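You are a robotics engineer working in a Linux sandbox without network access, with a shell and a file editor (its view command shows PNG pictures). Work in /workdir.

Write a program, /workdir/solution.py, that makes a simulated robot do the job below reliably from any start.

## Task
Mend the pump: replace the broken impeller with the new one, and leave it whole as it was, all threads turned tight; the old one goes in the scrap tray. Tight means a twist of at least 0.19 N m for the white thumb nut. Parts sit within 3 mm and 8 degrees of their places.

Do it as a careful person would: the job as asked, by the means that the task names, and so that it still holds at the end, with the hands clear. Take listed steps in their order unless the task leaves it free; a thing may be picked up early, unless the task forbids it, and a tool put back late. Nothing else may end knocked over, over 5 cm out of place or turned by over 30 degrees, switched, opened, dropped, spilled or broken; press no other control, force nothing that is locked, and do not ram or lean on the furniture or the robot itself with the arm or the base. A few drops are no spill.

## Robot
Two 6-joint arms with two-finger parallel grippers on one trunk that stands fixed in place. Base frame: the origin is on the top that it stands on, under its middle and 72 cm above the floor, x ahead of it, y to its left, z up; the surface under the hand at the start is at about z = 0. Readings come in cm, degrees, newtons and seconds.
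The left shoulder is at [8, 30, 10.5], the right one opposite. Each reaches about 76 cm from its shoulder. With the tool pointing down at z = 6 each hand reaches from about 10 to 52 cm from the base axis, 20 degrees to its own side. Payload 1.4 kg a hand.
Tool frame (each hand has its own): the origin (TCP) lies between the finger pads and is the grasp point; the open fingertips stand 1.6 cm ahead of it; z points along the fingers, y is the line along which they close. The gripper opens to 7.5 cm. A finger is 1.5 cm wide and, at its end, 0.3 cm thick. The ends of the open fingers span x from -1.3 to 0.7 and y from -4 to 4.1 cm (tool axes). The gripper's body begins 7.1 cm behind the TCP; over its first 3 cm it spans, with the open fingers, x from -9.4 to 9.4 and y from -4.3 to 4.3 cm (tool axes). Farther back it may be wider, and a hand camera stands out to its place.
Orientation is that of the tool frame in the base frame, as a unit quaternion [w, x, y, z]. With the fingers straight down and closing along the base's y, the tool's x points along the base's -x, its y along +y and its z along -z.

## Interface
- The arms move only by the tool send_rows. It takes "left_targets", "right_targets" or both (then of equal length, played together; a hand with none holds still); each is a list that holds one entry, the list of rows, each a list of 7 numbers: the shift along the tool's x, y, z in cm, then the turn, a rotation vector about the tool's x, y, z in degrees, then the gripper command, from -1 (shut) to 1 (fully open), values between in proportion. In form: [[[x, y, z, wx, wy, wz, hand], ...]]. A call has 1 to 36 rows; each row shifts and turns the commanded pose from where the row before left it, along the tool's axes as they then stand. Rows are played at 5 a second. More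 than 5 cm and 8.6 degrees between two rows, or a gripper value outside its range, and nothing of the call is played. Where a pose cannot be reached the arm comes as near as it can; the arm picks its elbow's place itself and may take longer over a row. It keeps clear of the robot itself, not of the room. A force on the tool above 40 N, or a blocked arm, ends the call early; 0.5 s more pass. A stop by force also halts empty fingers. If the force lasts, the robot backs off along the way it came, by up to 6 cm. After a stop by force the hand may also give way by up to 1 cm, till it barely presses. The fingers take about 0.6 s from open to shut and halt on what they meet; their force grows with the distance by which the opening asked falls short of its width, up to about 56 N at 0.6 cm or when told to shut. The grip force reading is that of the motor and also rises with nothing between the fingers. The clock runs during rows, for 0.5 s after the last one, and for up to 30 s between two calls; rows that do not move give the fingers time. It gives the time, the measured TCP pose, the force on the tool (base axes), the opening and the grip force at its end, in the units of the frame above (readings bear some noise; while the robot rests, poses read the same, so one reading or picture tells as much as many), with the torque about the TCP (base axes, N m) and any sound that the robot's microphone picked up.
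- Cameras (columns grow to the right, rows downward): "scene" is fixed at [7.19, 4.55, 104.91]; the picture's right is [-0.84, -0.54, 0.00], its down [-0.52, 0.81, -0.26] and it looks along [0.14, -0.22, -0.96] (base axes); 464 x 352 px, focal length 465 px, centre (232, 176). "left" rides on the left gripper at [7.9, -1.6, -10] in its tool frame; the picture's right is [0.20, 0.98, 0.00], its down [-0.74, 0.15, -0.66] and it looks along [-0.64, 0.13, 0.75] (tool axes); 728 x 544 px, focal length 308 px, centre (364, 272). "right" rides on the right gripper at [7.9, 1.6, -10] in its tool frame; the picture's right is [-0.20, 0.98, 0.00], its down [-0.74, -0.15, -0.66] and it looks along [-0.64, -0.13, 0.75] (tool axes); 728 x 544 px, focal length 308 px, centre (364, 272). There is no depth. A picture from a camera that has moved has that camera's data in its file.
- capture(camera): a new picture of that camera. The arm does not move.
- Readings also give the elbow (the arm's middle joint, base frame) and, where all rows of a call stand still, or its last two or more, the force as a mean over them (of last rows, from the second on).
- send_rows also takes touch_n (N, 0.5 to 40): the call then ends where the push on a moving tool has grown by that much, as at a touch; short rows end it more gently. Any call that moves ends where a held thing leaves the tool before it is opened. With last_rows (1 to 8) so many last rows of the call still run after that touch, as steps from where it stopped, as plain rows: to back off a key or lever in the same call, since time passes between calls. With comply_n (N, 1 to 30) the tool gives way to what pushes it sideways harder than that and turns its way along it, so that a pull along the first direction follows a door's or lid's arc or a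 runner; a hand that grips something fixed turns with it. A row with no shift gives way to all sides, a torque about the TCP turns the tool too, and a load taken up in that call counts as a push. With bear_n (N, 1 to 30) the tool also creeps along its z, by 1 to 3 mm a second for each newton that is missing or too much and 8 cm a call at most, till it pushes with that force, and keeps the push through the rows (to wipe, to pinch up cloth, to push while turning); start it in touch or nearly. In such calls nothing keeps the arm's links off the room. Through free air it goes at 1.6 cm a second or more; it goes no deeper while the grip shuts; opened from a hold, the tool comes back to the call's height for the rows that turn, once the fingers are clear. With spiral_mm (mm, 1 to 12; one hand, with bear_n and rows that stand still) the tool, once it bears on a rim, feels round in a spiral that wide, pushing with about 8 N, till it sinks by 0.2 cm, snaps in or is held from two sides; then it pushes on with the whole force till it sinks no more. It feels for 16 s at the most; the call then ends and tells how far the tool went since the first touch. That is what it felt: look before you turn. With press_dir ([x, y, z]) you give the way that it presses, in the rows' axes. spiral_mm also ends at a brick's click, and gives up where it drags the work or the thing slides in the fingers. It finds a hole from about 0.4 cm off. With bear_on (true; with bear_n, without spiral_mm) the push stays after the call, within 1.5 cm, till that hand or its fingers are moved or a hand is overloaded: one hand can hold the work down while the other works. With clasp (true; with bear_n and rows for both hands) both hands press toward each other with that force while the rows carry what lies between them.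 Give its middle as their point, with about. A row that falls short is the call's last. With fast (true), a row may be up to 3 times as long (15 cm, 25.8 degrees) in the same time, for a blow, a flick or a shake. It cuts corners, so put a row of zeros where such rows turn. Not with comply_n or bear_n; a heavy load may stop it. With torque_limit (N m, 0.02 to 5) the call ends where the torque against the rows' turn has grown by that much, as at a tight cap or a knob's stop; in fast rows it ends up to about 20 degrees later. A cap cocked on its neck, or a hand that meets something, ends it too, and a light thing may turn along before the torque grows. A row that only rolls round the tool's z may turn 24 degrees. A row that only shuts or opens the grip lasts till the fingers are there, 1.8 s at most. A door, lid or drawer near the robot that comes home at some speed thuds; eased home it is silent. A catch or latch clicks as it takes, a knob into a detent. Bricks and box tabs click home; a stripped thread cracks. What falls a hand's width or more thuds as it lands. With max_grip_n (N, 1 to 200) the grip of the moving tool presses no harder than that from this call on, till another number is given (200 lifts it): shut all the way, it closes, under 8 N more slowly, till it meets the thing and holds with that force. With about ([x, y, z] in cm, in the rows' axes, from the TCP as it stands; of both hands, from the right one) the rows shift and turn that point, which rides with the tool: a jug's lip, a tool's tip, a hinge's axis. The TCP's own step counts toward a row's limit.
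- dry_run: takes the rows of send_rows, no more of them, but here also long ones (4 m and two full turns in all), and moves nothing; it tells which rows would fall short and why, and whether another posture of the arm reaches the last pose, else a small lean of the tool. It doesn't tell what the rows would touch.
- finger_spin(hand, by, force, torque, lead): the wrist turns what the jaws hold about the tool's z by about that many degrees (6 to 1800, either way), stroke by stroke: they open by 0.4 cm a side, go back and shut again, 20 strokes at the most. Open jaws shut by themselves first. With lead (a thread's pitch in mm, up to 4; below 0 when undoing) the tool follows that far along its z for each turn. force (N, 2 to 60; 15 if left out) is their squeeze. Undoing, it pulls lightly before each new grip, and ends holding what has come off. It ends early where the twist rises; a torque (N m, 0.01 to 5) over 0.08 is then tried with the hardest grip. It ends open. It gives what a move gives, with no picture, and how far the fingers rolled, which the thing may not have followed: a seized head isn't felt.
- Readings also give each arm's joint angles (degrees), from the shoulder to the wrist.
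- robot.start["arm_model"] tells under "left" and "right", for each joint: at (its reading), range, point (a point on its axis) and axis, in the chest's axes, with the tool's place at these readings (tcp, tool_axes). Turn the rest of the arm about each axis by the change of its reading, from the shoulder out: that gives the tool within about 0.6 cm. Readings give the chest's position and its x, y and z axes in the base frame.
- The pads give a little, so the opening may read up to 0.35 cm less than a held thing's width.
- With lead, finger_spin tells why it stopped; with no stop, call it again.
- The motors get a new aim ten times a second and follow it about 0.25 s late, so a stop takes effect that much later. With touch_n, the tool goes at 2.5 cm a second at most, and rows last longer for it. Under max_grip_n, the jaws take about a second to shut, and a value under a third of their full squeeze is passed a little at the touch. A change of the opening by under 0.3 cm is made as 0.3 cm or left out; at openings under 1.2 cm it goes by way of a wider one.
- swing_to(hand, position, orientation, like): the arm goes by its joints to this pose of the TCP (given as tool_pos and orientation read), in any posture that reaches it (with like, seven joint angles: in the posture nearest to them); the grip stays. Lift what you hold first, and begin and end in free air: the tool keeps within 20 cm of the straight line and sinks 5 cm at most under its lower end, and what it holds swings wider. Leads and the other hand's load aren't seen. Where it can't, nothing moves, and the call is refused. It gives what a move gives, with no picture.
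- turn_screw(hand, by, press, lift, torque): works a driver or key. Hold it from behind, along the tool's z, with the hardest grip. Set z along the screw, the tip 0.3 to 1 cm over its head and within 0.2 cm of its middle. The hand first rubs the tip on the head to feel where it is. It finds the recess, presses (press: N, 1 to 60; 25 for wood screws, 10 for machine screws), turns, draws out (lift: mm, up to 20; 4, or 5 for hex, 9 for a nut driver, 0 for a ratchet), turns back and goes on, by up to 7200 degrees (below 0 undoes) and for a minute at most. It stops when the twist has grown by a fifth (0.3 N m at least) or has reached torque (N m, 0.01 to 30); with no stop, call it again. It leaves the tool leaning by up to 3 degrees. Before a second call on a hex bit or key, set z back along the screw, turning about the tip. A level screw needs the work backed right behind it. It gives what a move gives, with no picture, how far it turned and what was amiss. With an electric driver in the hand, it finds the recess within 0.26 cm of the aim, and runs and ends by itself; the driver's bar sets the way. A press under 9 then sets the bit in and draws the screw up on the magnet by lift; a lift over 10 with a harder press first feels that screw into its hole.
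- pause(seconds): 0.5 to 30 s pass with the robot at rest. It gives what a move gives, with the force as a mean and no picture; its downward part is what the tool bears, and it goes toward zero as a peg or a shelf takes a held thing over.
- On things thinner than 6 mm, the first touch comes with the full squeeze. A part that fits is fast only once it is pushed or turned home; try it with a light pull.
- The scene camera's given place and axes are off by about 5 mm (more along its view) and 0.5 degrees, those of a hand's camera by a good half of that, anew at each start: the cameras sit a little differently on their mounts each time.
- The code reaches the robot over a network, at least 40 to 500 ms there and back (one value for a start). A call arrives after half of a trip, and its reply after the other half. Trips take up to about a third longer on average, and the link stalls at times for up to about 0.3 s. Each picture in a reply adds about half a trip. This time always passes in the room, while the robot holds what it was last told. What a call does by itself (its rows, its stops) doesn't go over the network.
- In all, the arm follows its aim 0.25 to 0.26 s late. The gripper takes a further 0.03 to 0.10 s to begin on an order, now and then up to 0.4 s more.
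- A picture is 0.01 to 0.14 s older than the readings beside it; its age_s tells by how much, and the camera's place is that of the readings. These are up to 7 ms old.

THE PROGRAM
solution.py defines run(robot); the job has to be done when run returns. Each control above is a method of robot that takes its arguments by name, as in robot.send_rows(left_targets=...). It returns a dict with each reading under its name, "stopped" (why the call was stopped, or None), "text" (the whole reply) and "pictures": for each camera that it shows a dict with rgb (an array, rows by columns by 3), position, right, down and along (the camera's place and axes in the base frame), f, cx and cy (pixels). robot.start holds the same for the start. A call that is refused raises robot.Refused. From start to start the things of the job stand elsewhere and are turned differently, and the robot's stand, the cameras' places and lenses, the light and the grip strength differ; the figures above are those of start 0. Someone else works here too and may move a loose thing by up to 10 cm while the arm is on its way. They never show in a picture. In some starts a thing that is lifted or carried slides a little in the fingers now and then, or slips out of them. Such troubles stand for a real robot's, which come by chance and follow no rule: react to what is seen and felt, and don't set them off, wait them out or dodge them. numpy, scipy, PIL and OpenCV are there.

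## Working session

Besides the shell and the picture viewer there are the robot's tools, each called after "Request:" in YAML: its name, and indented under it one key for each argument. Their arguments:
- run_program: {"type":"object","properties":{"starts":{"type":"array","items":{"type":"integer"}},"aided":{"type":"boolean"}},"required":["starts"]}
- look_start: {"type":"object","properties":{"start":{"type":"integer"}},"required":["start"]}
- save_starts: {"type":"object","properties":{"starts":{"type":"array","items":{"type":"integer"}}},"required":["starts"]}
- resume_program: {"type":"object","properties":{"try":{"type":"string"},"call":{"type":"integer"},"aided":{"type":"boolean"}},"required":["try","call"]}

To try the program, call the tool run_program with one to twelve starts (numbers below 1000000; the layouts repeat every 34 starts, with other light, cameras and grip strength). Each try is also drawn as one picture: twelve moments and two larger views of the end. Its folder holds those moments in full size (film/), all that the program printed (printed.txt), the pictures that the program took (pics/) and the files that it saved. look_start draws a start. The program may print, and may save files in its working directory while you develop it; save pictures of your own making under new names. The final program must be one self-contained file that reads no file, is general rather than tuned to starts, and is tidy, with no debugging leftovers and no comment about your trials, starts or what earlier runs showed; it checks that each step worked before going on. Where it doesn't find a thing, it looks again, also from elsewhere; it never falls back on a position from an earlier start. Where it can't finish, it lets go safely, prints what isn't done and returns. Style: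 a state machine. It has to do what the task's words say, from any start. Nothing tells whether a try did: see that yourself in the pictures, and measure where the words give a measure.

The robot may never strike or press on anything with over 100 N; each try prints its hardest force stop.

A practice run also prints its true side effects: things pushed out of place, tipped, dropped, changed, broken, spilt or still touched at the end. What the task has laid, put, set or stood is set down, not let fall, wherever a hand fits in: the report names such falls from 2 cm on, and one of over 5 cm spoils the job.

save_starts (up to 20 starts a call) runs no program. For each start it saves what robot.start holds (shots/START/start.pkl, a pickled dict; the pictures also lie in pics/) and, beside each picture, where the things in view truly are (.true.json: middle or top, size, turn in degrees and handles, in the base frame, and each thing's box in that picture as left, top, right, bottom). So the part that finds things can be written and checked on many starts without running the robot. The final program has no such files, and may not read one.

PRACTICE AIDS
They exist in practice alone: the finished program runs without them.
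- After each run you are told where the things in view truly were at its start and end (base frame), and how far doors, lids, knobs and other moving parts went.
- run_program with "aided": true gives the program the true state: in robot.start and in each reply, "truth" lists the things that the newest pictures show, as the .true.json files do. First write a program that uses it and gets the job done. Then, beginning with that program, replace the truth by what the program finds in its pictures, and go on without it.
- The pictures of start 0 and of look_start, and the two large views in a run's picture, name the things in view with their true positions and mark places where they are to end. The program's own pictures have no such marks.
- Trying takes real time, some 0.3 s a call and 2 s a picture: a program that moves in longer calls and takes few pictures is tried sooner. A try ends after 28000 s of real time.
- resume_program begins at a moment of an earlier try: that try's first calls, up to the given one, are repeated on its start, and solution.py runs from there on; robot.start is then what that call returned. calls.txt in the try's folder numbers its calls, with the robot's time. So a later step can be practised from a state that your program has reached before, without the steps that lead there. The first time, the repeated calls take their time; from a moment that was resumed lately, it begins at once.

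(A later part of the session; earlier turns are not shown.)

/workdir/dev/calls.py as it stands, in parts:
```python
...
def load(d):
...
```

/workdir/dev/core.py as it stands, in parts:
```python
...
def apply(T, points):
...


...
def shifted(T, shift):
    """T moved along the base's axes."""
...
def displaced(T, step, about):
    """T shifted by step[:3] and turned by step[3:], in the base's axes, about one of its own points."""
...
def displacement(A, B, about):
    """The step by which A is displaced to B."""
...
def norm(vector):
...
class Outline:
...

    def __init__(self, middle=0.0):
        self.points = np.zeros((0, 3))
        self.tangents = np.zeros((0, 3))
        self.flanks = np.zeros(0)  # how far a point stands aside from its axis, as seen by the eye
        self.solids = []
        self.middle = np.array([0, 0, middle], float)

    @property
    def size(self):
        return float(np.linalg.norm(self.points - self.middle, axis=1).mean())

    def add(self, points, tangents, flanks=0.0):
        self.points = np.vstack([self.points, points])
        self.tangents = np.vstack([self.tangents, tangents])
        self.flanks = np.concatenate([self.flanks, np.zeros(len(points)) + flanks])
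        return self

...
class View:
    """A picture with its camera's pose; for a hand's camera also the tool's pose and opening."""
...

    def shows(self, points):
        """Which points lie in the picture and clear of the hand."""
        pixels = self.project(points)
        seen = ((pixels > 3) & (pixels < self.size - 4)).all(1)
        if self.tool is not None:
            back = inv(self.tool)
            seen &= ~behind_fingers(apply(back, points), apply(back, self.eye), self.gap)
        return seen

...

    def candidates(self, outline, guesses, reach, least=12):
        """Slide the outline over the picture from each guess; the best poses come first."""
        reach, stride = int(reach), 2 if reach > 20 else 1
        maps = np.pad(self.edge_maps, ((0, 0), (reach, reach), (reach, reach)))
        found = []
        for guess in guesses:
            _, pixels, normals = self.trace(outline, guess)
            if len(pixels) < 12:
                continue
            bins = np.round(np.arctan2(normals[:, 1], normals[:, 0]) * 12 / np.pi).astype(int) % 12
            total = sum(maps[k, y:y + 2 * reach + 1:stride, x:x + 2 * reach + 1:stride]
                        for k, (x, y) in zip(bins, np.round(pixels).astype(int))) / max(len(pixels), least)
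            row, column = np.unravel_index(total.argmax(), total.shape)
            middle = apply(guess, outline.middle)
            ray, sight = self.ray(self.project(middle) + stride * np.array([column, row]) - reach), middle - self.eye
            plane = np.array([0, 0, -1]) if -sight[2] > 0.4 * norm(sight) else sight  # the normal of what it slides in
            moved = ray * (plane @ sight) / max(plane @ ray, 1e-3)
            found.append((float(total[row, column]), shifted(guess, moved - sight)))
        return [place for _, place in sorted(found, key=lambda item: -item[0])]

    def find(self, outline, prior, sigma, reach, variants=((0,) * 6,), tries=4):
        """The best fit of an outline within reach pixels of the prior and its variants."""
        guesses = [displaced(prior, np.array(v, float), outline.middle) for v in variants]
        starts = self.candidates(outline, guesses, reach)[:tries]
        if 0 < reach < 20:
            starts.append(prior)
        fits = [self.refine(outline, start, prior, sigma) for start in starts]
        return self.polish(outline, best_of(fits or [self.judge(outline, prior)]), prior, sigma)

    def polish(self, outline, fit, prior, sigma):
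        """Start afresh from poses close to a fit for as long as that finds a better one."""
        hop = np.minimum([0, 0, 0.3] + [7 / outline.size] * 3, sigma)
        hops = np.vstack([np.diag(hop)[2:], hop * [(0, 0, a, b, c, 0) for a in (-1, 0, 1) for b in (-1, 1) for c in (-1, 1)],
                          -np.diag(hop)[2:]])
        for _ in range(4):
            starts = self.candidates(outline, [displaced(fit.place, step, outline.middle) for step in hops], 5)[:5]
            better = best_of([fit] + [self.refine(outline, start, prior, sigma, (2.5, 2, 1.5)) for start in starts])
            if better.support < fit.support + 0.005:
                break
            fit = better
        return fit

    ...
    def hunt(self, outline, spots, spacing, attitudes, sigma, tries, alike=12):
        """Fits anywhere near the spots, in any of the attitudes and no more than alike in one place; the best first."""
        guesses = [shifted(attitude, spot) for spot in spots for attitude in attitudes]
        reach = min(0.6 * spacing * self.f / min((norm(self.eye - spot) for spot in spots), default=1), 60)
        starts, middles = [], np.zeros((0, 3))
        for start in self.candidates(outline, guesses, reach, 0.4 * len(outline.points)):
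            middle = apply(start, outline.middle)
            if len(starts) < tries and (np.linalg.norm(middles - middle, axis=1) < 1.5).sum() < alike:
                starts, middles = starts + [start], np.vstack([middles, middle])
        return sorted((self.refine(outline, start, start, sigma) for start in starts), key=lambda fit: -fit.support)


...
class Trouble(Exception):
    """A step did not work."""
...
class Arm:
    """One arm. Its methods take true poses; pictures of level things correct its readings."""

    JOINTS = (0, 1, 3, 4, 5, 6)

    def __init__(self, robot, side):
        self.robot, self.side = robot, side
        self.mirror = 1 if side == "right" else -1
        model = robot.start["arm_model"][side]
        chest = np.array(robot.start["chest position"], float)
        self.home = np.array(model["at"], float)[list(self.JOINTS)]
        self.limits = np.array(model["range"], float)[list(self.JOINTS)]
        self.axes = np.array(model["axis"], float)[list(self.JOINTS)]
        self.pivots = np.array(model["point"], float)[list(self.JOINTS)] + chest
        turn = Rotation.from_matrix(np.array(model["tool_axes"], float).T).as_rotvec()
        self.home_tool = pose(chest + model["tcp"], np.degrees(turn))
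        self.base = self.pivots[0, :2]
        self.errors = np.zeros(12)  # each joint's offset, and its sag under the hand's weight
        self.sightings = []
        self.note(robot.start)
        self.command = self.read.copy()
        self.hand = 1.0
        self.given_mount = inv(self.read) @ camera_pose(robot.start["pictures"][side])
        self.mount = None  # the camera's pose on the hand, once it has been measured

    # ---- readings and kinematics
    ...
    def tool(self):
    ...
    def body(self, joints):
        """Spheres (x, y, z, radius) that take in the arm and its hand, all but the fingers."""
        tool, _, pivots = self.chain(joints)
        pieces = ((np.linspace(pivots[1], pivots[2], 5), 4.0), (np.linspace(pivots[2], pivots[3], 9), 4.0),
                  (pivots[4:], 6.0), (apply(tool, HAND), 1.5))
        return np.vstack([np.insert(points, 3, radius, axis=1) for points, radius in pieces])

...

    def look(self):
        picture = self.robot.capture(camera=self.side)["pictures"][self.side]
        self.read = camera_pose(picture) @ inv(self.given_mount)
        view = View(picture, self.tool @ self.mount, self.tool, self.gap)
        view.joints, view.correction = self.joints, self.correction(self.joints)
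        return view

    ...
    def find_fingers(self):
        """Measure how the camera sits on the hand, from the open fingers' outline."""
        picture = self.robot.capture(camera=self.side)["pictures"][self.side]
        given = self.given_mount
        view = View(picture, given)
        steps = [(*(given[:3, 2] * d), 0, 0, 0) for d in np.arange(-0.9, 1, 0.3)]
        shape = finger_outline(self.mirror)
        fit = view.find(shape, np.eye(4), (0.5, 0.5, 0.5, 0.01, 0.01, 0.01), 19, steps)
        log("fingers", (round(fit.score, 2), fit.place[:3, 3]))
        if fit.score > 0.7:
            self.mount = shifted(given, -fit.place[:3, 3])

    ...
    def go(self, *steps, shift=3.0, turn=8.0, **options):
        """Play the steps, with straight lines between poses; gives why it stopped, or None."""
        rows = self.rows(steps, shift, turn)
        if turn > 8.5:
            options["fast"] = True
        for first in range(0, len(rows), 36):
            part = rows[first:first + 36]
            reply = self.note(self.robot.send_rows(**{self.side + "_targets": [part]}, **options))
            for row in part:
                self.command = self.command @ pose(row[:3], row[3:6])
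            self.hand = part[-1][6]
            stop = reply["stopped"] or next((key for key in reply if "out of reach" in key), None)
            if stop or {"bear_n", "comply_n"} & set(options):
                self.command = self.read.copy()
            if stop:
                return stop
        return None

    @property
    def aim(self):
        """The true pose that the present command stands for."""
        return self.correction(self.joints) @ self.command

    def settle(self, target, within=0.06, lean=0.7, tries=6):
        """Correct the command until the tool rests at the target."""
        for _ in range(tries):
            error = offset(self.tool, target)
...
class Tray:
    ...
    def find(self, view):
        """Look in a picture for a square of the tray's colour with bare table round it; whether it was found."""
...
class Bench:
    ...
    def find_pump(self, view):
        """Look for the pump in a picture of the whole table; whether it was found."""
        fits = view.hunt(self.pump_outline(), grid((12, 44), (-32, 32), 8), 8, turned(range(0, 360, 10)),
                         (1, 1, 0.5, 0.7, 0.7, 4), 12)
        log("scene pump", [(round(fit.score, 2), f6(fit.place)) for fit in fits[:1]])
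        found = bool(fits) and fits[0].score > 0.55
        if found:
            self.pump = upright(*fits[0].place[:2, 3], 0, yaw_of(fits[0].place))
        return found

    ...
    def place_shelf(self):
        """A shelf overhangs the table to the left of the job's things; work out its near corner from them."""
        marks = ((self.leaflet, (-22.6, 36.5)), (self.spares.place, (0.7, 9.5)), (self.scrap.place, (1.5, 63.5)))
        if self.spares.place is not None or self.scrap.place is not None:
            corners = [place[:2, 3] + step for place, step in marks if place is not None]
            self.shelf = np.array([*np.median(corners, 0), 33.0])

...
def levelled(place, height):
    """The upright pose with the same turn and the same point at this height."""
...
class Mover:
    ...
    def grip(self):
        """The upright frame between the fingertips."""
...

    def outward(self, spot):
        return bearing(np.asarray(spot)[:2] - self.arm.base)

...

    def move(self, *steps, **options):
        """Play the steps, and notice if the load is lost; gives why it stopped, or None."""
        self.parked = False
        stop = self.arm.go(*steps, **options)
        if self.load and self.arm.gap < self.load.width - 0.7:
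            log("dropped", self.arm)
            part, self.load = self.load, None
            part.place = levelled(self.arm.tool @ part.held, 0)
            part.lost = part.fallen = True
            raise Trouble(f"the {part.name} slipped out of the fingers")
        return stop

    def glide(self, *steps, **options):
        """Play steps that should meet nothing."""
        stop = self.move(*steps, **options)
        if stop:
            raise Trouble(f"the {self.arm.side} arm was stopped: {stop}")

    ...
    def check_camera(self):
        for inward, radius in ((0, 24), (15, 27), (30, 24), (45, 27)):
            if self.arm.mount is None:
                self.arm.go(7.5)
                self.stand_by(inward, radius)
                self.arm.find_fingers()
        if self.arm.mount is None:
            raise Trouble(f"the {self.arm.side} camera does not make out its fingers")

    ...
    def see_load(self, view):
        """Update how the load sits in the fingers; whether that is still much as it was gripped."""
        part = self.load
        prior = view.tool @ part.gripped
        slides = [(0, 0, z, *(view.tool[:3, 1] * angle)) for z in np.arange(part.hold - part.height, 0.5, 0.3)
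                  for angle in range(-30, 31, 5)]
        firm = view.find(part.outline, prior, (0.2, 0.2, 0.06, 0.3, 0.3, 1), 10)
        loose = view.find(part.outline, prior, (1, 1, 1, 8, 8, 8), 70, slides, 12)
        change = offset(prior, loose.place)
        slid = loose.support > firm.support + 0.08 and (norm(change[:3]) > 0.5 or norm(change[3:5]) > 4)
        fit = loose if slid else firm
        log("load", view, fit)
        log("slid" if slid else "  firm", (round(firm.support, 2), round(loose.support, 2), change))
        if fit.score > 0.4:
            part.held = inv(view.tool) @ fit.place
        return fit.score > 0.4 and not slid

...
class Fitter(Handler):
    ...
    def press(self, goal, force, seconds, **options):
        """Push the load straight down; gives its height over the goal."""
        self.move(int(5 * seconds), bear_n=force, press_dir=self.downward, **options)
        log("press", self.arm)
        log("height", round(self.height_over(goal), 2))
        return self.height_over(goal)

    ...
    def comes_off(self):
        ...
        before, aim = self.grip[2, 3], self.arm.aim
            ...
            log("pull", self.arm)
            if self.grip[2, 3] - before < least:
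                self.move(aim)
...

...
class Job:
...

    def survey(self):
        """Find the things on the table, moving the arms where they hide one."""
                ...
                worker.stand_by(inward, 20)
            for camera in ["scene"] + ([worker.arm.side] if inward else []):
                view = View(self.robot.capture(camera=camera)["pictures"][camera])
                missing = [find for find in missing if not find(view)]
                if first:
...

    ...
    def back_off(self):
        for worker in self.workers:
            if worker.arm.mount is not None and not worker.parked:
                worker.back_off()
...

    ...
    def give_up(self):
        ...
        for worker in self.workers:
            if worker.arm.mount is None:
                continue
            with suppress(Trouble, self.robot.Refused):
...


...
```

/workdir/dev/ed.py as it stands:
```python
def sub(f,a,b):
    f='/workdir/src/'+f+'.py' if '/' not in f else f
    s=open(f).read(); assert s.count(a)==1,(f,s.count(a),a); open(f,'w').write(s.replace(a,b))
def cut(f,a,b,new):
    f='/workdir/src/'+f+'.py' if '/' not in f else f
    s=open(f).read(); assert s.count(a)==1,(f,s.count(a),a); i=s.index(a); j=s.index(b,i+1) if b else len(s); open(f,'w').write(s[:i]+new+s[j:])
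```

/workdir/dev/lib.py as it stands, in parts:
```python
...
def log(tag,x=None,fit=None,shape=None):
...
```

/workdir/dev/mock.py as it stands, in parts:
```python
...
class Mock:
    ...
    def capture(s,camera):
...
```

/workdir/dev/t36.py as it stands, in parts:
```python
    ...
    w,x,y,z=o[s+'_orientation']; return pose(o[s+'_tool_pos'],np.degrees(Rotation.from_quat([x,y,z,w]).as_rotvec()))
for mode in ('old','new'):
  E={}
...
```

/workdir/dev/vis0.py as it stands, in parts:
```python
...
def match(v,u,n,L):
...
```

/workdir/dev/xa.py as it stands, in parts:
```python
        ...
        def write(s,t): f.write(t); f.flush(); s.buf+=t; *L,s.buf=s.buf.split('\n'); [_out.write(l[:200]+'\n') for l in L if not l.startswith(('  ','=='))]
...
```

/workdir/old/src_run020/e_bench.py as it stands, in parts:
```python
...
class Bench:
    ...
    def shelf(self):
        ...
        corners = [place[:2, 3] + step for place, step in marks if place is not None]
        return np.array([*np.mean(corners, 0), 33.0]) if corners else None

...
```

```bash
cd /workdir; python3 - <<'EOF'
import sys; sys.path.insert(0,'/workdir/dev')
from calls import load
import glob,collections
for n,name,k,o,p in load('/workdir/runs/022_start340'):
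    if n in (229,230,308): print(n,{x:v for x,v in k.items() if 'targets' not in x},'\n',o.get('text'), {x:v for x,v in o.items() if 'went' in x or x=='stopped'})
for d in glob.glob('/workdir/runs/022_start*'):
    for n,name,k,o,p in load(d):
        if 'spiral_mm' in k: print(d[-3:],n,k['bear_n'],k['spiral_mm'],[v for x,v in o.items() if 'went' in x],bool(o['stopped']))
EOF
python3 dev/calls.py runs/022_start340 226 244 | cut -c1-200
```

```text
229 {'bear_n': 5, 'press_dir': [0.258, -0.004, 0.966]} 
 None {'stopped': None}
230 {'bear_n': 8, 'press_dir': [0.258, -0.004, 0.966], 'spiral_mm': 4} 
 None {'stopped': None, 'the right tool went since the first touch': [0.02, 0.03, -0.01]}
308 {'bear_n': 8, 'press_dir': [0.255, -0.002, 0.967], 'spiral_mm': 4} 
 None {'stopped': 'stopped in row 5 (right hand): it sank and bears again, or is held from two sides; the commanded pose is now the measured one', 'the right tool went since the first touch': [0.11, 0.28, -1.42]}
340 230 8 4 [[0.02, 0.03, -0.01]] False
340 240 8 4 [[0.06, 0.04, -0.01]] False
340 258 8 4 [[0.07, 0.02, -0.01]] False
340 308 8 4 [[0.11, 0.28, -1.42]] True
340 368 8 4 [[0.26, -0.15, -0.2]] False
340 504 8 4 [[-0.03, 0.03, -0.21]] False
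340 520 8 4 [[-0.03, 0.0, -0.01]] False
340 531 8 4 [[-0.03, 0.0, -0.01]] False
340 541 8 4 [[-0.02, 0.01, -0.01]] False
340 611 8 4 [[0.01, 0.06, 0.0]] False
340 626 8 4 [[0.07, -0.23, -0.23]] False
340 638 8 4 [[-0.04, 0.02, -0.31]] False
353 347 8 4 [[-0.05, 0.04, -0.03]] False
348 263 8 4 [[0.3, -0.21, -1.37]] True
373 334 8 4 [[-0.26, 0.26, -0.8]] True
373 336 14 2 [[-0.01, -0.01, -0.01]] False
373 419 8 4 [[0.01, 0.06, -0.01]] False
373 452 8 4 [[0.36, -0.13, -0.26]] False
361 244 8 4 [[-0.2, 0.3, -3.8]] True
361 288 8 4 [[-0.29, 0.17, -0.67]] True
361 339 8 4 [[0.13, 0.42, -1.39]] True
361 385 8 4 [[0.0, 0.06, 0.0]] False
361 481 8 4 [[-0.03, -0.01, -0.26]] False
361 575 8 4 [[-0.32, 0.04, -0.28]] False
343 241 8 4 [[-0.05, 0.03, -0.01]] False
343 280 8 4 [[0.11, 0.29, -1.42]] True
343 431 8 4 [[0.13, -0.04, -0.31]] False
226 574.2 r 4 {} [21.54, -16.3, 13.4] [ 39.3 -17.2 116.3  68.   82.2 -20.1] [-0.9, 2.1, 2.1] 1.54  {"right joints allow a turn about the tool's z of": [150.0, -100.0]}
227 575.6 r 4 {} [21.43, -16.35, 12.98] [ 39.4 -17.4 117.4  67.1  82.2 -20.1] [1.2, 1.6, 0.9] 1.54  {"right joints allow a turn about the tool's z of": [150.0, -100.0]}
229 578.0 r 7 {'bear_n': 5, 'press_dir': [0.258, -0.004, 0.966]} [21.35, -16.33, 12.77] [ 39.6 -17.7 118.   66.7  82.2 -20.1] [0.6, 0.0, 6.9] 1.54  {"right joints allow a turn about the tool's z of": 
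230 594.8 r 5 {'bear_n': 8, 'press_dir': [0.258, -0.004, 0.966], 'spiral_mm': 4} [21.44, -16.41, 12.73] [ 38.5 -19.6 119.6  65.1  81.1 -21. ] [0.1, 1.2, 9.4] 1.54  {"right joints allow a turn about th
231 596.5 r 6 {} [21.17, -16.7, 13.39] [ 38.4 -19.3 117.8  67.7  81.1 -21.3] [-2.3, 0.0, -1.5] 1.54  {"right joints allow a turn about the tool's z of": [150.0, -100.0]}
232 597.7 r 3 {} [21.11, -16.65, 13.13] [ 39.6 -17.3 116.9  68.7  82.3 -21.1] [-1.2, -2.1, -2.1] 1.54  {"right joints allow a turn about the tool's z of": [150.0, -100.0]}
233 599.1 r 4 {} [21.11, -16.61, 13.07] [ 39.8 -17.1 116.9  68.7  82.5 -20.8] [0.1, -2.2, 0.4] 1.54  {"right joints allow a turn about the tool's z of": [150.0, -100.0]}
234 600.5 r 4 {} [21.36, -16.35, 12.91] [ 39.7 -17.1 117.2  67.5  82.4 -20.4] [-0.1, -0.2, 1.7] 1.54  {"right joints allow a turn about the tool's z of": [150.0, -100.0]}
235 601.8 r 4 {} [21.42, -16.39, 12.92] [ 39.6 -17.1 117.2  67.5  82.4 -20.4] [0.6, 1.5, 1.0] 1.54  {"right joints allow a turn about the tool's z of": [150.0, -100.0]}
236 603.2 r 4 {} [21.42, -16.39, 12.9] [ 39.5 -17.5 117.6  67.1  82.4 -20.4] [1.4, 1.5, 0.9] 1.54  {"right joints allow a turn about the tool's z of": [150.0, -100.0]}
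237 604.6 r 4 {} [21.4, -16.28, 12.89] [ 39.8 -17.4 117.6  67.   82.4 -20.4] [0.8, 0.0, 0.5] 1.54  {"right joints allow a turn about the tool's z of": [150.0, -100.0]}
239 607.0 r 7 {'bear_n': 5, 'press_dir': [0.257, 0.001, 0.966]} [21.43, -16.31, 12.77] [ 39.7 -17.7 118.   66.6  82.4 -20.4] [-0.7, -1.3, 5.3] 1.54  {"right joints allow a turn about the tool's z of":
240 624.0 r 5 {'bear_n': 8, 'press_dir': [0.258, 0.001, 0.966], 'spiral_mm': 4} [21.54, -16.35, 12.75] [ 38.2 -18.8 118.9  65.5  80.7 -21. ] [1.0, 1.0, 9.6] 1.54  {"right joints allow a turn about the
241 625.7 r 6 {} [21.51, -16.84, 13.39] [ 37.9 -18.6 117.2  68.   81.5 -21.6] [-3.2, -0.1, -1.4] 1.54  {"right joints allow a turn about the tool's z of": [150.0, -100.0]}
242 626.9 r 3 {} [21.33, -16.77, 13.13] [ 39.6 -17.2 116.8  68.6  83.  -21.5] [-1.3, -0.9, -2.0] 1.54  {"right joints allow a turn about the tool's z of": [150.0, -100.0]}
243 628.3 r 4 {} [21.18, -16.61, 13.01] [ 40.1 -17.  116.9  68.5  83.  -20.9] [0.6, -0.1, 1.0] 1.54  {"right joints allow a turn about the tool's z of": [150.0, -100.0]}
244 629.6 r 4 {} [21.32, -16.43, 12.91] [ 40.1 -17.1 117.2  67.7  83.  -20.3] [1.5, 0.7, 0.0] 1.54  {"right joints allow a turn about the tool's z of": [150.0, -100.0]}
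```

```bash
cd /workdir; python3 - <<'EOF'
s=open('dev/t36.py').read()
s=s.replace("for mode in ('old','new'):","for mode in ('new','sp_read','sp_pos','sp_pos_push','sp_rot'):")
s=s.replace("""            else:
""","""            elif 'spiral_mm' in k and mode=='sp_read': C[s]=R
            elif 'spiral_mm' in k and mode=='sp_pos': C[s]=shifted(C[s],(R-C[s])[:3,3])
            elif 'spiral_mm' in k and mode=='sp_pos_push': C[s]=shifted(C[s],(R-C[s])[:3,3]+C[s][:3,:3]@k['press_dir']*k['bear_n']/26)
            elif 'spiral_mm' in k and mode=='sp_rot': C[s]=shifted(R,(C[s]-R)[:3,3])
            else:
""")
open('dev/t36.py','w').write(s)
EOF
python3 dev/t36.py runs/022_start* | grep -v stop
```

```text
new bear14sp 3 mean [ 0.  -0.  -0.2  0.5] rms [0.1 0.2 0.3 0.5] max [0.1 0.2 0.3 0.5]
new bear28 21 mean [-0.   0.1 -0.3  0.6] rms [0.3 0.2 0.4 0.6] max [0.6 0.6 0.7 1.1]
new bear5 33 mean [-0.1  0.1 -0.   2.1] rms [0.2 0.3 0.1 2.4] max [0.5 0.5 0.3 4.7]
new bear8 45 mean [-0.1  0.1 -0.2  0.7] rms [0.2 0.2 0.2 0.7] max [0.5 0.4 0.6 1.4]
new bear8sp 57 mean [ 0.6  0.4 -0.   1.2] rms [0.9 0.8 0.1 1.5] max [2.4 2.6 0.3 4.2]
sp_read bear14sp 3 mean [0.1 0.  0.3 0.7] rms [0.1 0.2 0.3 0.7] max [0.2 0.3 0.4 0.8]
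sp_read bear28 21 mean [-0.   0.1 -0.3  0.7] rms [0.3 0.2 0.4 0.9] max [0.7 0.6 0.7 1.9]
sp_read bear5 33 mean [-0.1  0.1 -0.   2.1] rms [0.2 0.3 0.1 2.4] max [0.5 0.5 0.3 4.7]
sp_read bear8 45 mean [-0.1  0.1 -0.2  0.7] rms [0.2 0.2 0.2 0.7] max [0.5 0.4 0.6 1.4]
sp_read bear8sp 57 mean [0.2 0.1 0.3 1.6] rms [0.4 0.4 0.3 1.7] max [0.8 0.9 0.6 3.3]
sp_pos bear14sp 3 mean [ 0.  -0.1  0.3  0.5] rms [0.1 0.2 0.3 0.5] max [0.1 0.3 0.4 0.5]
sp_pos bear28 21 mean [-0.   0.1 -0.3  0.6] rms [0.2 0.2 0.4 0.6] max [0.5 0.5 0.7 1.1]
sp_pos bear5 33 mean [-0.1  0.1 -0.   2.1] rms [0.2 0.3 0.1 2.4] max [0.5 0.5 0.3 4.7]
sp_pos bear8 45 mean [-0.1  0.1 -0.2  0.7] rms [0.2 0.2 0.2 0.7] max [0.5 0.4 0.6 1.4]
sp_pos bear8sp 57 mean [0.2 0.1 0.3 1.2] rms [0.4 0.4 0.3 1.5] max [0.8 0.9 0.6 4.2]
sp_pos_push bear14sp 3 mean [-0.  -0.1 -0.2  0.5] rms [0.1 0.2 0.3 0.5] max [0.1 0.3 0.3 0.5]
sp_pos_push bear28 21 mean [-0.   0.1 -0.3  0.6] rms [0.2 0.2 0.4 0.6] max [0.5 0.5 0.7 1.1]
sp_pos_push bear5 33 mean [-0.1  0.1 -0.   2.1] rms [0.2 0.3 0.1 2.4] max [0.5 0.5 0.3 4.7]
sp_pos_push bear8 45 mean [-0.1  0.1 -0.2  0.7] rms [0.2 0.2 0.2 0.7] max [0.5 0.4 0.6 1.4]
sp_pos_push bear8sp 57 mean [ 0.2  0.1 -0.   1.2] rms [0.4 0.4 0.1 1.5] max [0.8 0.9 0.3 4.2]
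sp_rot bear14sp 3 mean [ 0.1  0.1 -0.   0.7] rms [0.1 0.2 0.1 0.7] max [0.2 0.3 0.1 0.8]
sp_rot bear28 21 mean [-0.   0.1 -0.3  0.7] rms [0.3 0.3 0.4 0.9] max [0.7 0.7 0.7 1.9]
sp_rot bear5 33 mean [-0.1  0.1 -0.   2.1] rms [0.2 0.3 0.1 2.4] max [0.5 0.5 0.3 4.7]
sp_rot bear8 45 mean [-0.1  0.1 -0.2  0.7] rms [0.2 0.2 0.2 0.7] max [0.5 0.4 0.6 1.4]
sp_rot bear8sp 57 mean [0.6 0.4 0.3 1.6] rms [0.9 0.8 0.3 1.7] max [2.6 2.9 0.7 3.3]
```

```bash
cd /workdir; grep -h "holding" runs/022_start*/log.txt | cut -c1-160; for s in 343 348 353; do n=$(grep "holding" runs/022_start$s/log.txt | head -1| sed 's/ *#\([0-9]*\).*/\1/'); python3 dev/calls.py runs/022_start$s $((n-3)) $((n+4)) | cut -c1-190; done; grep -h -A3 "pull " runs/022_start349/log.txt | cut -c1-200 | tail -20
```

```text
  #176 holding (array([ 0.76,  0.17,  0.62, -7.03,  2.59, -2.67]), array([  5.7, -18.1,  18. ]), "_gap: 0.0\nright_finger_force: 41.5\nright_joint angles: [40.3
  #172 holding (array([0.66, 0.36, 0.35, 8.68, 4.5 , 0.14]), array([ 4. ,  6.7, 18.2]), "_gap: 1.6\nright_finger_force: 52.7\nright_joint angles: [49.9, 2.4, 0.
  #170 holding (array([ -0.24,   0.34,   0.98, -11.3 ,   0.05,  -1.58]), array([-5. , 14.8, 15.8]), "ight_finger_force: 55.1\nright_joint angles: [44.4, -14.7, 
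  #170 holding (array([  0.78,   0.25,   0.92, -10.69,   0.77,   2.86]), array([ -5. , -14.7,  13.2]), "ight_finger_force: 42.3\nright_joint angles: [68.9, 27.5
  #178 holding (array([ 0.42, -0.06,  1.19,  9.51,  1.86,  2.03]), array([-1.2, 11.1, 14.8]), "\nright_finger_force: 56.1\nright_joint angles: [42.5, -6.4, 0.0,
  #159 holding (array([ 0.47, -0.76,  0.64, -9.51,  0.06, -1.2 ]), array([-0.3, -8.7, 12.8]), "ight_finger_force: 38.9\nright_joint angles: [45.9, 34.8, 0.0, 12
  #178 holding (array([ 0.19,  1.4 , -0.42, -4.7 ,  0.34,  1.01]), array([-12.8,  28.1,  23.1]), " 1.55\nright_finger_force: 58.1\nright_joint angles: [60.2, -1
169 479.4 l 16 {'fast': True} [29.11, 1.4, 11.91] [ 25.1  21.  108.2  35.9  17.5  10.6] [-4.2, -0.3, 0.2] 0.0  {"left joints allow a turn about the tool's z of": [130.0, -110.0]}
171 481.7 l 6 {} [26.87, -3.08, 10.48] [ 32.8  21.1 116.4   6.9  17.9  30.7] [2.0, -0.5, 0.1] 0.0  {"left joints allow a turn about the tool's z of": [150.0, -90.0]}
172 484.7 l 12 {'bear_n': 20, 'press_dir': [-0.001, 0.96, 0.278], 'bear_on': True} [26.56, -2.94, 8.51] [ 32.4  28.2 118.   -5.1   9.   33.9] [4.0, 6.7, 18.2] 0.0  {"left joints allow a turn
173 489.9 r 23 {'touch_n': 33} [26.39, -6.02, 14.3] [49.7  2.4 97.6 62.1 90.1 -0.3] [0.7, 0.9, -2.1] 1.6  {"right joints allow a turn about the tool's z of": [120.0, -120.0], 'heard': 'pop'}
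174 491.5 l 5 {} [26.55, -3.06, 8.78] [ 32.6  26.9 118.2  -3.8  11.   34.3] [3.8, 7.0, 8.9] 0.0  {"left joints allow a turn about the tool's z of": [150.0, -80.0]}
175 495.3 l 14 {'fast': True} [28.33, 19.65, 13.88] [ 40.1 -51.2 149.7  22.6 113.9   3.8] [-0.1, 0.3, -1.5] 7.5  {"left joints allow a turn about the tool's z of": [130.0, -120.0]}
176 498.2 l 11 {} [25.96, 39.37, 16.33] [-11.4 -65.3 150.3  28.5 108.7   1.2] [-0.8, -0.3, -0.8] 7.5  {"left joints allow a turn about the tool's z of": [130.0, -120.0]}
167 517.1 r 33 {'fast': True} [18.01, 11.3, 10.6] [ 71.6   1.8 150.3 -44.   99.3  92.3] [-0.1, -3.0, 0.9] 0.0  {"right joints allow a turn about the tool's z of": [20.0, -210.0]}
169 520.2 r 6 {} [21.38, 15.54, 10.49] [ 68.4  13.5 140.  -47.5  96.4  93.7] [-2.3, -2.1, 1.0] 0.0  {"right joints allow a turn about the tool's z of": [20.0, -210.0]}
170 523.5 r 12 {'bear_n': 20, 'press_dir': [0.013, -0.953, 0.303], 'bear_on': True} [21.42, 16.8, 9.57] [ 68.9  27.5 141.3 -74.1  96.4  96. ] [-5.0, -14.7, 13.2] 0.0  {"right joints allow a 
171 528.7 l 22 {'touch_n': 33} [23.98, 18.83, 14.49] [ 31.9 -21.5 117.1  64.9  90.1   0.2] [-1.5, 1.0, -2.3] 1.54  {"left joints allow a turn about the tool's z of": [130.0, -130.0], 'heard'
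172 530.6 r 5 {} [21.48, 17.11, 9.71] [ 69.   28.  140.5 -74.3  96.4  96.7] [-1.1, -6.9, 10.3] 0.0  {"right joints allow a turn about the tool's z of": [20.0, -210.0]}
173 538.2 r 31 {'fast': True} [28.17, -40.93, 17.67] [-14.3 -50.2 140.9  29.4 108.2   1.2] [0.8, 0.8, 0.7] 7.5  {"right joints allow a turn about the tool's z of": [120.0, -130.0]}
174 539.9 r 4 {} [28.07, -41.04, 17.53] [-14.9 -50.3 141.1  29.4 107.8   1. ] [0.4, 1.4, 0.3] 7.5  {"right joints allow a turn about the tool's z of": [120.0, -130.0]}
175 478.5 l 14 {'fast': True} [22.56, -3.29, 12.05] [ 44.2  -5.9 155.6 -42.1  58.9  79.9] [0.0, 0.1, 2.4] 0.0  {"left joints allow a turn about the tool's z of": [200.0, -30.0]}
177 480.7 l 6 {} [24.23, -7.48, 11.08] [ 47.5   6.8 147.7 -48.4  60.8  81.5] [-1.8, 3.0, -0.1] 0.0  {"left joints allow a turn about the tool's z of": [200.0, -30.0]}
178 483.7 l 12 {'bear_n': 20, 'press_dir': [0.003, 0.954, 0.299], 'bear_on': True} [24.45, -8.44, 9.67] [ 47.7  21.7 149.4 -75.9  59.3  85.1] [-1.2, 11.1, 14.8] 0.0  {"left joints allow a tu
179 488.9 r 23 {'touch_n': 33} [26.54, -11.04, 14.65] [ 42.5  -6.3 105.4  61.8  89.9   0.9] [0.6, 0.2, -1.2] 1.56  {"right joints allow a turn about the tool's z of": [120.0, -120.0], 'heard
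180 490.4 l 5 {} [24.7, -8.77, 9.72] [ 47.8  22.3 148.6 -76.   59.8  86. ] [-0.6, 12.6, 11.4] 0.0  {"left joints allow a turn about the tool's z of": [200.0, -30.0]}
181 493.9 l 12 {'fast': True} [23.19, 10.85, 11.47] [ 51.4 -41.2 145.9  24.3  96.2   3.9] [-0.9, 2.1, -1.7] 7.45  {"left joints allow a turn about the tool's z of": [130.0, -120.0]}
182 497.6 l 15 {'fast': True} [18.14, 16.07, 13.73] [ 48.9  -4.4 107.3  82.7  91.7   6.6] [-2.0, 1.9, -2.0] 7.45  {"left joints allow a turn about the tool's z of": [130.0, -120.0]}
  #59 t=183.9 pull (22.33 -6.39 9.50 | -0.5 -0.5 156.1) lag=[-0.25  0.06  0.21] F=[ -2.4  -2.6 -12.8] Tz=-0.02 gap=2.35   | cover[20.2,-4.3,10.1]y-120t0 nut[23.9,-6.4,9.9]y56t0
  #60 t=185.4 pull (22.09 -6.31 9.89 | -0.4 0.3 156.2) lag=[-0.01 -0.03  0.27] F=[ -3.3  -2.9 -14.3] Tz=0.02 gap=2.34   | nut[23.6,-6.3,10.3]y56t2
  #61 t=187.9 dropped (21.82 -6.19 13.65 | -0.2 1.0 59.7) lag=[0. 0. 0.] F=[ 0.1 -0.5 -1.3] Tz=0.06 gap=0.0 stopped in row 10 (right hand): the held thing left the tool; the comm  | body[20.3,-4.4,5.2
take_off_nut: the thumb nut 1 slipped out of the fingers
== back_off #61 t=187.9
```

```bash
cd /workdir; python3 - <<'EOF'
import sys,re; sys.path.insert(0,'/workdir/dev')
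from calls import load
import glob,numpy as np
R=[]
for d in sorted(glob.glob('/workdir/runs/022_start*')):
    C={c[0]:c for c in load(d)}
    ns=[int(m[1]) for l in open(d+'/log.txt') if (m:=re.match(r' *#(\d+) t=\S+ pull',l))]
    for n in ns:
        if n-1 in ns: b=n-2
        else: b=n-1
        s='right' if 'right_targets' in C[n][2] else 'left'
        R.append((n-1 in ns,*(np.array(C[n][3][s+'_tool_pos'])-C[b][3][s+'_tool_pos']),C[n][3][s+'_force'][2],C[b][3][s+'_force'][2]))
R=np.array(R)
for second in (0,1):
    S=R[R[:,0]==second]
    for lo,hi in((-30,-12),(-12,-9),(-9,-7),(-7,-5),(-5,-3),(-3,5)):
        Q=S[(S[:,4]>lo)&(S[:,4]<=hi)]
        if len(Q): print(second,lo,hi,len(Q),'rise',np.percentile(Q[:,3],[0,25,50,75,100]).round(2).tolist(),'side',np.hypot(Q[:,1],Q[:,2]).max().round(2))
EOF
```

```text
0 -30 -12 20 rise [0.05, 0.06, 0.08, 0.12, 0.22] side 0.08
0 -12 -9 22 rise [0.03, 0.06, 0.08, 0.1, 0.12] side 0.09
0 -9 -7 13 rise [0.04, 0.05, 0.06, 0.07, 0.08] side 0.07
0 -7 -5 6 rise [0.05, 0.07, 0.09, 0.09, 0.09] side 0.08
0 -5 -3 4 rise [0.08, 0.08, 0.09, 0.18, 0.42] side 0.28
0 -3 5 36 rise [0.08, 0.28, 0.35, 0.42, 0.55] side 0.42
1 -30 -12 1 rise [0.56, 0.56, 0.56, 0.56, 0.56] side 0.31
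1 -5 -3 1 rise [0.69, 0.69, 0.69, 0.69, 0.69] side 0.11
1 -3 5 32 rise [0.64, 0.72, 0.79, 0.86, 1.01] side 0.46
```

```bash
cd /workdir; cat > /tmp/e1.py <<'EOF'
import sys; sys.path.insert(0,'/workdir/dev')
from ed import *
# ---- vision
sub('b_vision','''    def candidates(self, outline, guesses, reach, least=12):
        """Slide the outline over the picture from each guess; the best poses come first."""''','''    def candidates(self, outline, guesses, reach, level, least=12):
        """Slide the outline over the picture from each guess, level or across the sight; the best poses come first."""''')
sub('b_vision','''            plane = np.array([0, 0, -1]) if -sight[2] > 0.4 * norm(sight) else sight  # the normal of what it slides in
            moved = ray * (plane @ sight) / max(plane @ ray, 1e-3)''','''            normal = np.array([0, 0, -1]) if level else sight
            moved = ray * (normal @ sight) / max(normal @ ray, 1e-3)''')
sub('b_vision','''self.candidates(outline, guesses, reach)[:tries]''','''self.candidates(outline, guesses, reach, sigma[2] < sigma[0])[:tries]''')
sub('b_vision','''            starts = self.candidates(outline, [displaced(fit.place, step, outline.middle) for step in hops], 5)[:5]
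''','''            guesses = [displaced(fit.place, step, outline.middle) for step in hops]
            starts = self.candidates(outline, guesses, 5, sigma[2] < sigma[0])[:5]
''')
sub('b_vision','''self.candidates(outline, guesses, reach, 0.4 * len(outline.points))''','''self.candidates(outline, guesses, reach, True, 0.4 * len(outline.points))''')
sub('b_vision','''    def shows(self, points):''','''    def depths(self, point, distances):
        """Steps for find, along the line of sight to a point."""
        sight = (point - self.eye) / norm(point - self.eye)
        return [np.concatenate([distance * sight, np.zeros(3)]) for distance in distances]

    def shows(self, points):''')
# ---- arm
sub('d_arm','''    JOINTS = (0, 1, 3, 4, 5, 6)
''','''    JOINTS = (0, 1, 3, 4, 5, 6)
    STIFFNESS = 26.0  # N for each cm that the command lies beyond the tool
''')
sub('d_arm','''        self.mount = None  # the camera's pose on the hand, once it has been measured
''','''        self.mount = self.given_mount  # the camera's pose on the hand,
        self.checked = False           # and whether that has been measured
''')
sub('d_arm','''            self.mount = shifted(given, -fit.place[:3, 3])''','''            self.mount, self.checked = shifted(given, -fit.place[:3, 3]), True''')
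sub('d_arm','''        pieces = ((np.linspace(pivots[1], pivots[2], 5), 4.0), (np.linspace(pivots[2], pivots[3], 9), 4.0),
''','''        pieces = ((np.linspace(pivots[1], pivots[2], 5), 4.0), (np.linspace(pivots[2], pivots[3], 9), np.linspace(6, 4.5, 9)),
''')
sub('d_arm','''            if stop or {"bear_n", "comply_n"} & set(options):
                self.command = self.read.copy()
            if stop:
                return stop
        return None
''','''            if stop:
                self.command = self.read.copy()
                return stop
        return None

    def push(self, force, seconds, **options):
        """Bear straight down. That leaves the command just under the tool, and aside with it if it felt round."""
        down = [round(float(value), 3) for value in -self.tool[2, :3]]
        if not self.go(int(5 * seconds), bear_n=force, press_dir=down, **options):
            went = (self.read - self.command)[:3, 3] * (1 if "spiral_mm" in options else (0, 0, 1))
            self.command = shifted(self.command, went - (0, 0, force / self.STIFFNESS))
''')
# ---- bench
sub('e_bench','''np.median(corners, 0)''','''np.mean(corners, 0)''')
sub('e_bench','''        found = bool(fits) and fits[0].score > 0.55
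        if found:
            self.pump''','''        expected = bool(fits) and self.pump is not None and norm((fits[0].place - self.pump)[:2, 3]) < 12
        found = bool(fits) and fits[0].score > (0.38 if expected else 0.55)
        if found:
            self.pump''')
# ---- mover
cut('f1_mover','''    @property
    def downward(self):''','''    def outward''','')
cut('f1_mover','''    def move(self''','''    def glide''','''    def check_grip(self):
        """Notice if the load is lost."""
        if self.load and self.arm.gap < self.load.width - 0.7:
            log("dropped", self.arm)
            part, self.load = self.load, None
            part.place = levelled(self.arm.tool @ part.held, 0)
            part.lost = part.fallen = True
            raise Trouble(f"the {part.name} slipped out of the fingers")

    def move(self, *steps, **options):
        """Play the steps; gives why it stopped, or None."""
        self.parked = False
        stop = self.arm.go(*steps, **options)
        self.check_grip()
        return stop

''')
sub('f1_mover','''            if self.arm.mount is None:
                self.arm.go(7.5)''','''            if not self.arm.checked:
                self.arm.go(7.5)''')
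sub('f1_mover','''        if self.arm.mount is None:
            raise''','''        if not self.arm.checked:
            raise''')
cut('f1_mover','''        firm = view.find(part.outline, prior, (0.2''','''        fit = loose if slid''','''        depths = view.depths(apply(prior, part.outline.middle), np.linspace(-0.5, 0.5, 5))
        firm = view.find(part.outline, prior, (0.4, 0.4, 0.4, 0.3, 0.3, 1), 10, depths)
        loose = view.find(part.outline, prior, (1, 1, 1, 8, 8, 8), 16, slides, 12)
        change = displacement(prior, loose.place, part.outline.middle)
        tilted = norm(change[3:5]) > max(4, 11 / part.outline.size)
        slid = loose.support > firm.support + 0.08 and (tilted or norm(change[:3]) > 0.8)
''')
# ---- fitter
sub('f3_fitter','''        self.move(int(5 * seconds), bear_n=force, press_dir=self.downward, **options)
''','''        self.arm.push(force, seconds, **options)
        self.check_grip()
''')
sub('f3_fitter','''            if self.grip[2, 3] - before < least:''','''            if self.grip[2, 3] - before < least or self.arm.force[2] < -7:''')
sub('g_job','''            if worker.arm.mount is not None and not worker.parked:''','''            if worker.arm.checked and not worker.parked:''')
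sub('g_job','''            if worker.arm.mount is None:
                continue''','''            if not worker.arm.checked:
                continue''')
sub('g_job','''            for camera in ["scene"] + ([worker.arm.side] if inward else []):
                view = View(self.robot.capture(camera=camera)["pictures"][camera])
''','''            for look in [self.look] + ([worker.arm.look] if inward else []):
                view = look()
''')
sub('g_job','''    def survey(self):''','''    def look(self):
        return View(self.robot.capture(camera="scene")["pictures"]["scene"])

    def survey(self):''')
EOF
python3 /tmp/e1.py; grep -n "mount" src/*.py dev/hook.py dev/xa.py | grep -v "^src/d_arm"; cat dev/hook.py dev/xa.py
```

```text
src/f3_fitter.py:83:        if arm.mount is None:
import pickle as _pk
np.set_printoptions(suppress=True,precision=2,linewidth=220)
def f6(T): return '(%.2f %.2f %.2f | %.1f %.1f %.1f)'%(*T[:3,3],*(np.degrees([np.arctan2(-T[1,2],abs(T[2,2])),np.arctan2(T[0,2],abs(T[2,2]))])),yaw_of(T if T[2,2]>0 else T@FLIP))
_STD=('clock','left_','right_','chest','text','truth','pictures','stopped',"right joints","left joints")
def st(a,tag=''):
    r=a.reply; ex={k:v for k,v in r.items() if not k.startswith(_STD)}
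    print(f"{tag} t={r['clock']} #{_N[0]} tool={f6(a.tool)} F={a.force} Tq={a.torque} gap={a.gap} gf={r[a.side+'_finger_force']} J={a.joints[[3,5]]} stop={r['stopped']} {ex or ''}")
_N=[0]; _LOG=[]
class Spy:
    def __init__(s,r): s._r=r; s.start=r.start; s.Refused=r.Refused; s.truth=r.start.get('truth')
    def __getattr__(s,n):
        f=getattr(s._r,n)
        def g(**k):
            _N[0]+=1; o=f(**k)
            _pk.dump((_N[0],n,k,{a:b for a,b in o.items() if a not in('pictures','text')},{c:{a:b for a,b in p.items() if a!='rgb'} for c,p in o.get('pictures',{}).items()}),open('calls.pk','ab'))
            if o.get('truth'): s.truth=o['truth']
            return o
        return g
def tr(robot,*names):
    print('   truth:','; '.join(f"{t['name']} {t['centre']} y{t['yaw']} t{t.get('tilt')}" for t in robot.truth if 'centre' in t and any(n in t['name'] for n in names)))
def draw(v,items,sc=2):
    im=cv2.resize(v.rgb,None,fx=sc,fy=sc,interpolation=cv2.INTER_CUBIC)
    for o,T in items:
        _,u,n=v.trace(o,T)
        for p in u: cv2.circle(im,(int(round((p[0]+.5)*sc-.5)),int(round((p[1]+.5)*sc-.5))),1,(255,0,255),-1)
    return im
def keep(v,tag,**k):
    _pk.dump(dict(picture=dict(rgb=v.rgb,f=v.f,cx=v.centre[0]+.5,cy=v.centre[1]+.5),camera=v.camera,tool=v.tool,gap=v.gap,**k),open(f'v{_N[0]:03d}_{tag}.pkl','wb'))
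    cv2.imwrite(f'v{_N[0]:03d}_{tag}.png',v.rgb[...,::-1])
def loadv(f):
    d=_pk.load(open(f,'rb')); return View(d['picture'],d['camera'],d['tool'],d['gap']),d
def save(n,im): cv2.imwrite(n,im[...,::-1])
_SPY=[None]
def _spy(): return _SPY[0]
Spy.__reduce_ex__=lambda s,p:(_spy,())
def tshort(names=None,near=None):
    T=_SPY[0].truth or []
    return ' '.join(f"{t['name'].split()[-1] if 'impeller' not in t['name'] else t['name'][:3]}{t['centre']}y{t['yaw']:.0f}t{t.get('tilt')}".replace(', ',',') for t in T if 'centre' in t and 'leaflet' not in t['name'] and (near is None or norm(np.array(t['centre'][:2])-near[:2])<3.0))
KEEP=[True]
def log(tag,x=None,fit=None,shape=None):
    if isinstance(x,View):
        print(f"  #{_N[0]} see {tag} {fit.score:.2f} n={fit.count} {f6(fit.place)} | {tshort(near=fit.place[:3,3])}" if fit else f"  #{_N[0]} pic {tag}")
        if KEEP[0]: keep(x,tag.replace(' ','_'),P=fit.place if fit else None)
    elif isinstance(x,Arm):
        r=x.reply; G=x.tool@inv(LEANING); C=x.aim@inv(LEANING)
        ex={k:v for k,v in r.items() if not k.startswith(_STD)}
        print(f"  #{_N[0]} t={r['clock']} {tag} {f6(G)} lag={C[:3,3]-G[:3,3]} F={x.force} Tz={x.torque[2]} gap={x.gap} {(r['stopped'] or '')[:70]} {ex or ''} | {tshort(near=G[:3,3])}")
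    elif type(x).__name__=='Job':
        print(f"== {x.state.__name__} #{_N[0]} t={x.main.arm.reply['clock']}"); checkpoint(x,x.state.__name__,False)
    else: print(f"  #{_N[0]} {tag}",'' if x is None else x)
def checkpoint(obj,tag,say=True):
    import sys,types
    m=sys.modules['sol']=types.ModuleType('sol')
    for n,o in list(globals().items()):
        if isinstance(o,(type,types.FunctionType)) and o.__module__ in('<run_path>','sol'): o.__module__='sol'; setattr(m,n,o)
    _pk.dump((obj,_N[0]),open(f'state_{_N[0]:03d}_{tag}.pk','wb'))
def restore(robot,blob):
    import base64,zlib,io
    class U(_pk.Unpickler):
        def find_class(s,m,n): return globals()[{'Worker':'Fitter'}.get(n,n)] if m=='sol' else super().find_class(m,n)
    obj,_N[0]=U(io.BytesIO(zlib.decompress(base64.b64decode(blob)))).load(); return obj
import sys as _sys
def run(robot):
    _out=_sys.stdout; f=open('log.txt','w')
    class Tee:
        def write(s,t): f.write(t); f.flush(); s.buf+=t; *L,s.buf=s.buf.split('\n'); [_out.write(l[:200]+'\n') for l in L if not l.startswith(('  ','=='))]
        def flush(s): pass
    t=_sys.stdout=Tee(); t.buf=''
    robot=_SPY[0]=Spy(robot); job=None
    if 'BLOBS' in globals() and robot.start['clock']>1:
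        key=min(BLOBS,key=lambda c:abs(c-robot.start['clock'])); job=restore(robot,BLOBS[key]); B=Bench()
        for p,q in zip(job.bench.parts,B.parts):
            for k,v in vars(q).items():
                if k not in ('fitted','berth','place','held','gripped','lost','fallen','undone','proud','period') or not hasattr(p,k): setattr(p,k,v)
        for p,q in ((job.bench.scrap,B.scrap),(job.bench.spares,B.spares)): p.height,p.coloured=q.height,q.coloured
        if "shelf" not in vars(job.bench):
            job.bench.place_shelf()
            for w in job.workers: w.waiting=w.arm.body(w.arm.solve(w.folded_pose(w.rest_azimuth))); w.parked=False
        if not hasattr(job,'step'):
            job.step,job.surveyed,job.done=job.state,True,set(job.tight); job.main.parked,job.helper.parked=False,True
            for n in job.bench.nuts: n.undone=0 if n.fitted else 2160
        for w in job.workers:
            if w.arm.sightings and isinstance(w.arm.sightings[0][2],str):
                w.arm.sightings=[(j,T,E[2,3],np.array([0,0,12,4,4,0.])) for j,T,n,E in w.arm.sightings]
    job=job or Job(robot)
    if 'TRIES' in globals(): Job.TRIES=TRIES
    try: experiment(job,robot) if 'experiment' in globals() else job.run()
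    finally: _sys.stdout=_out
```

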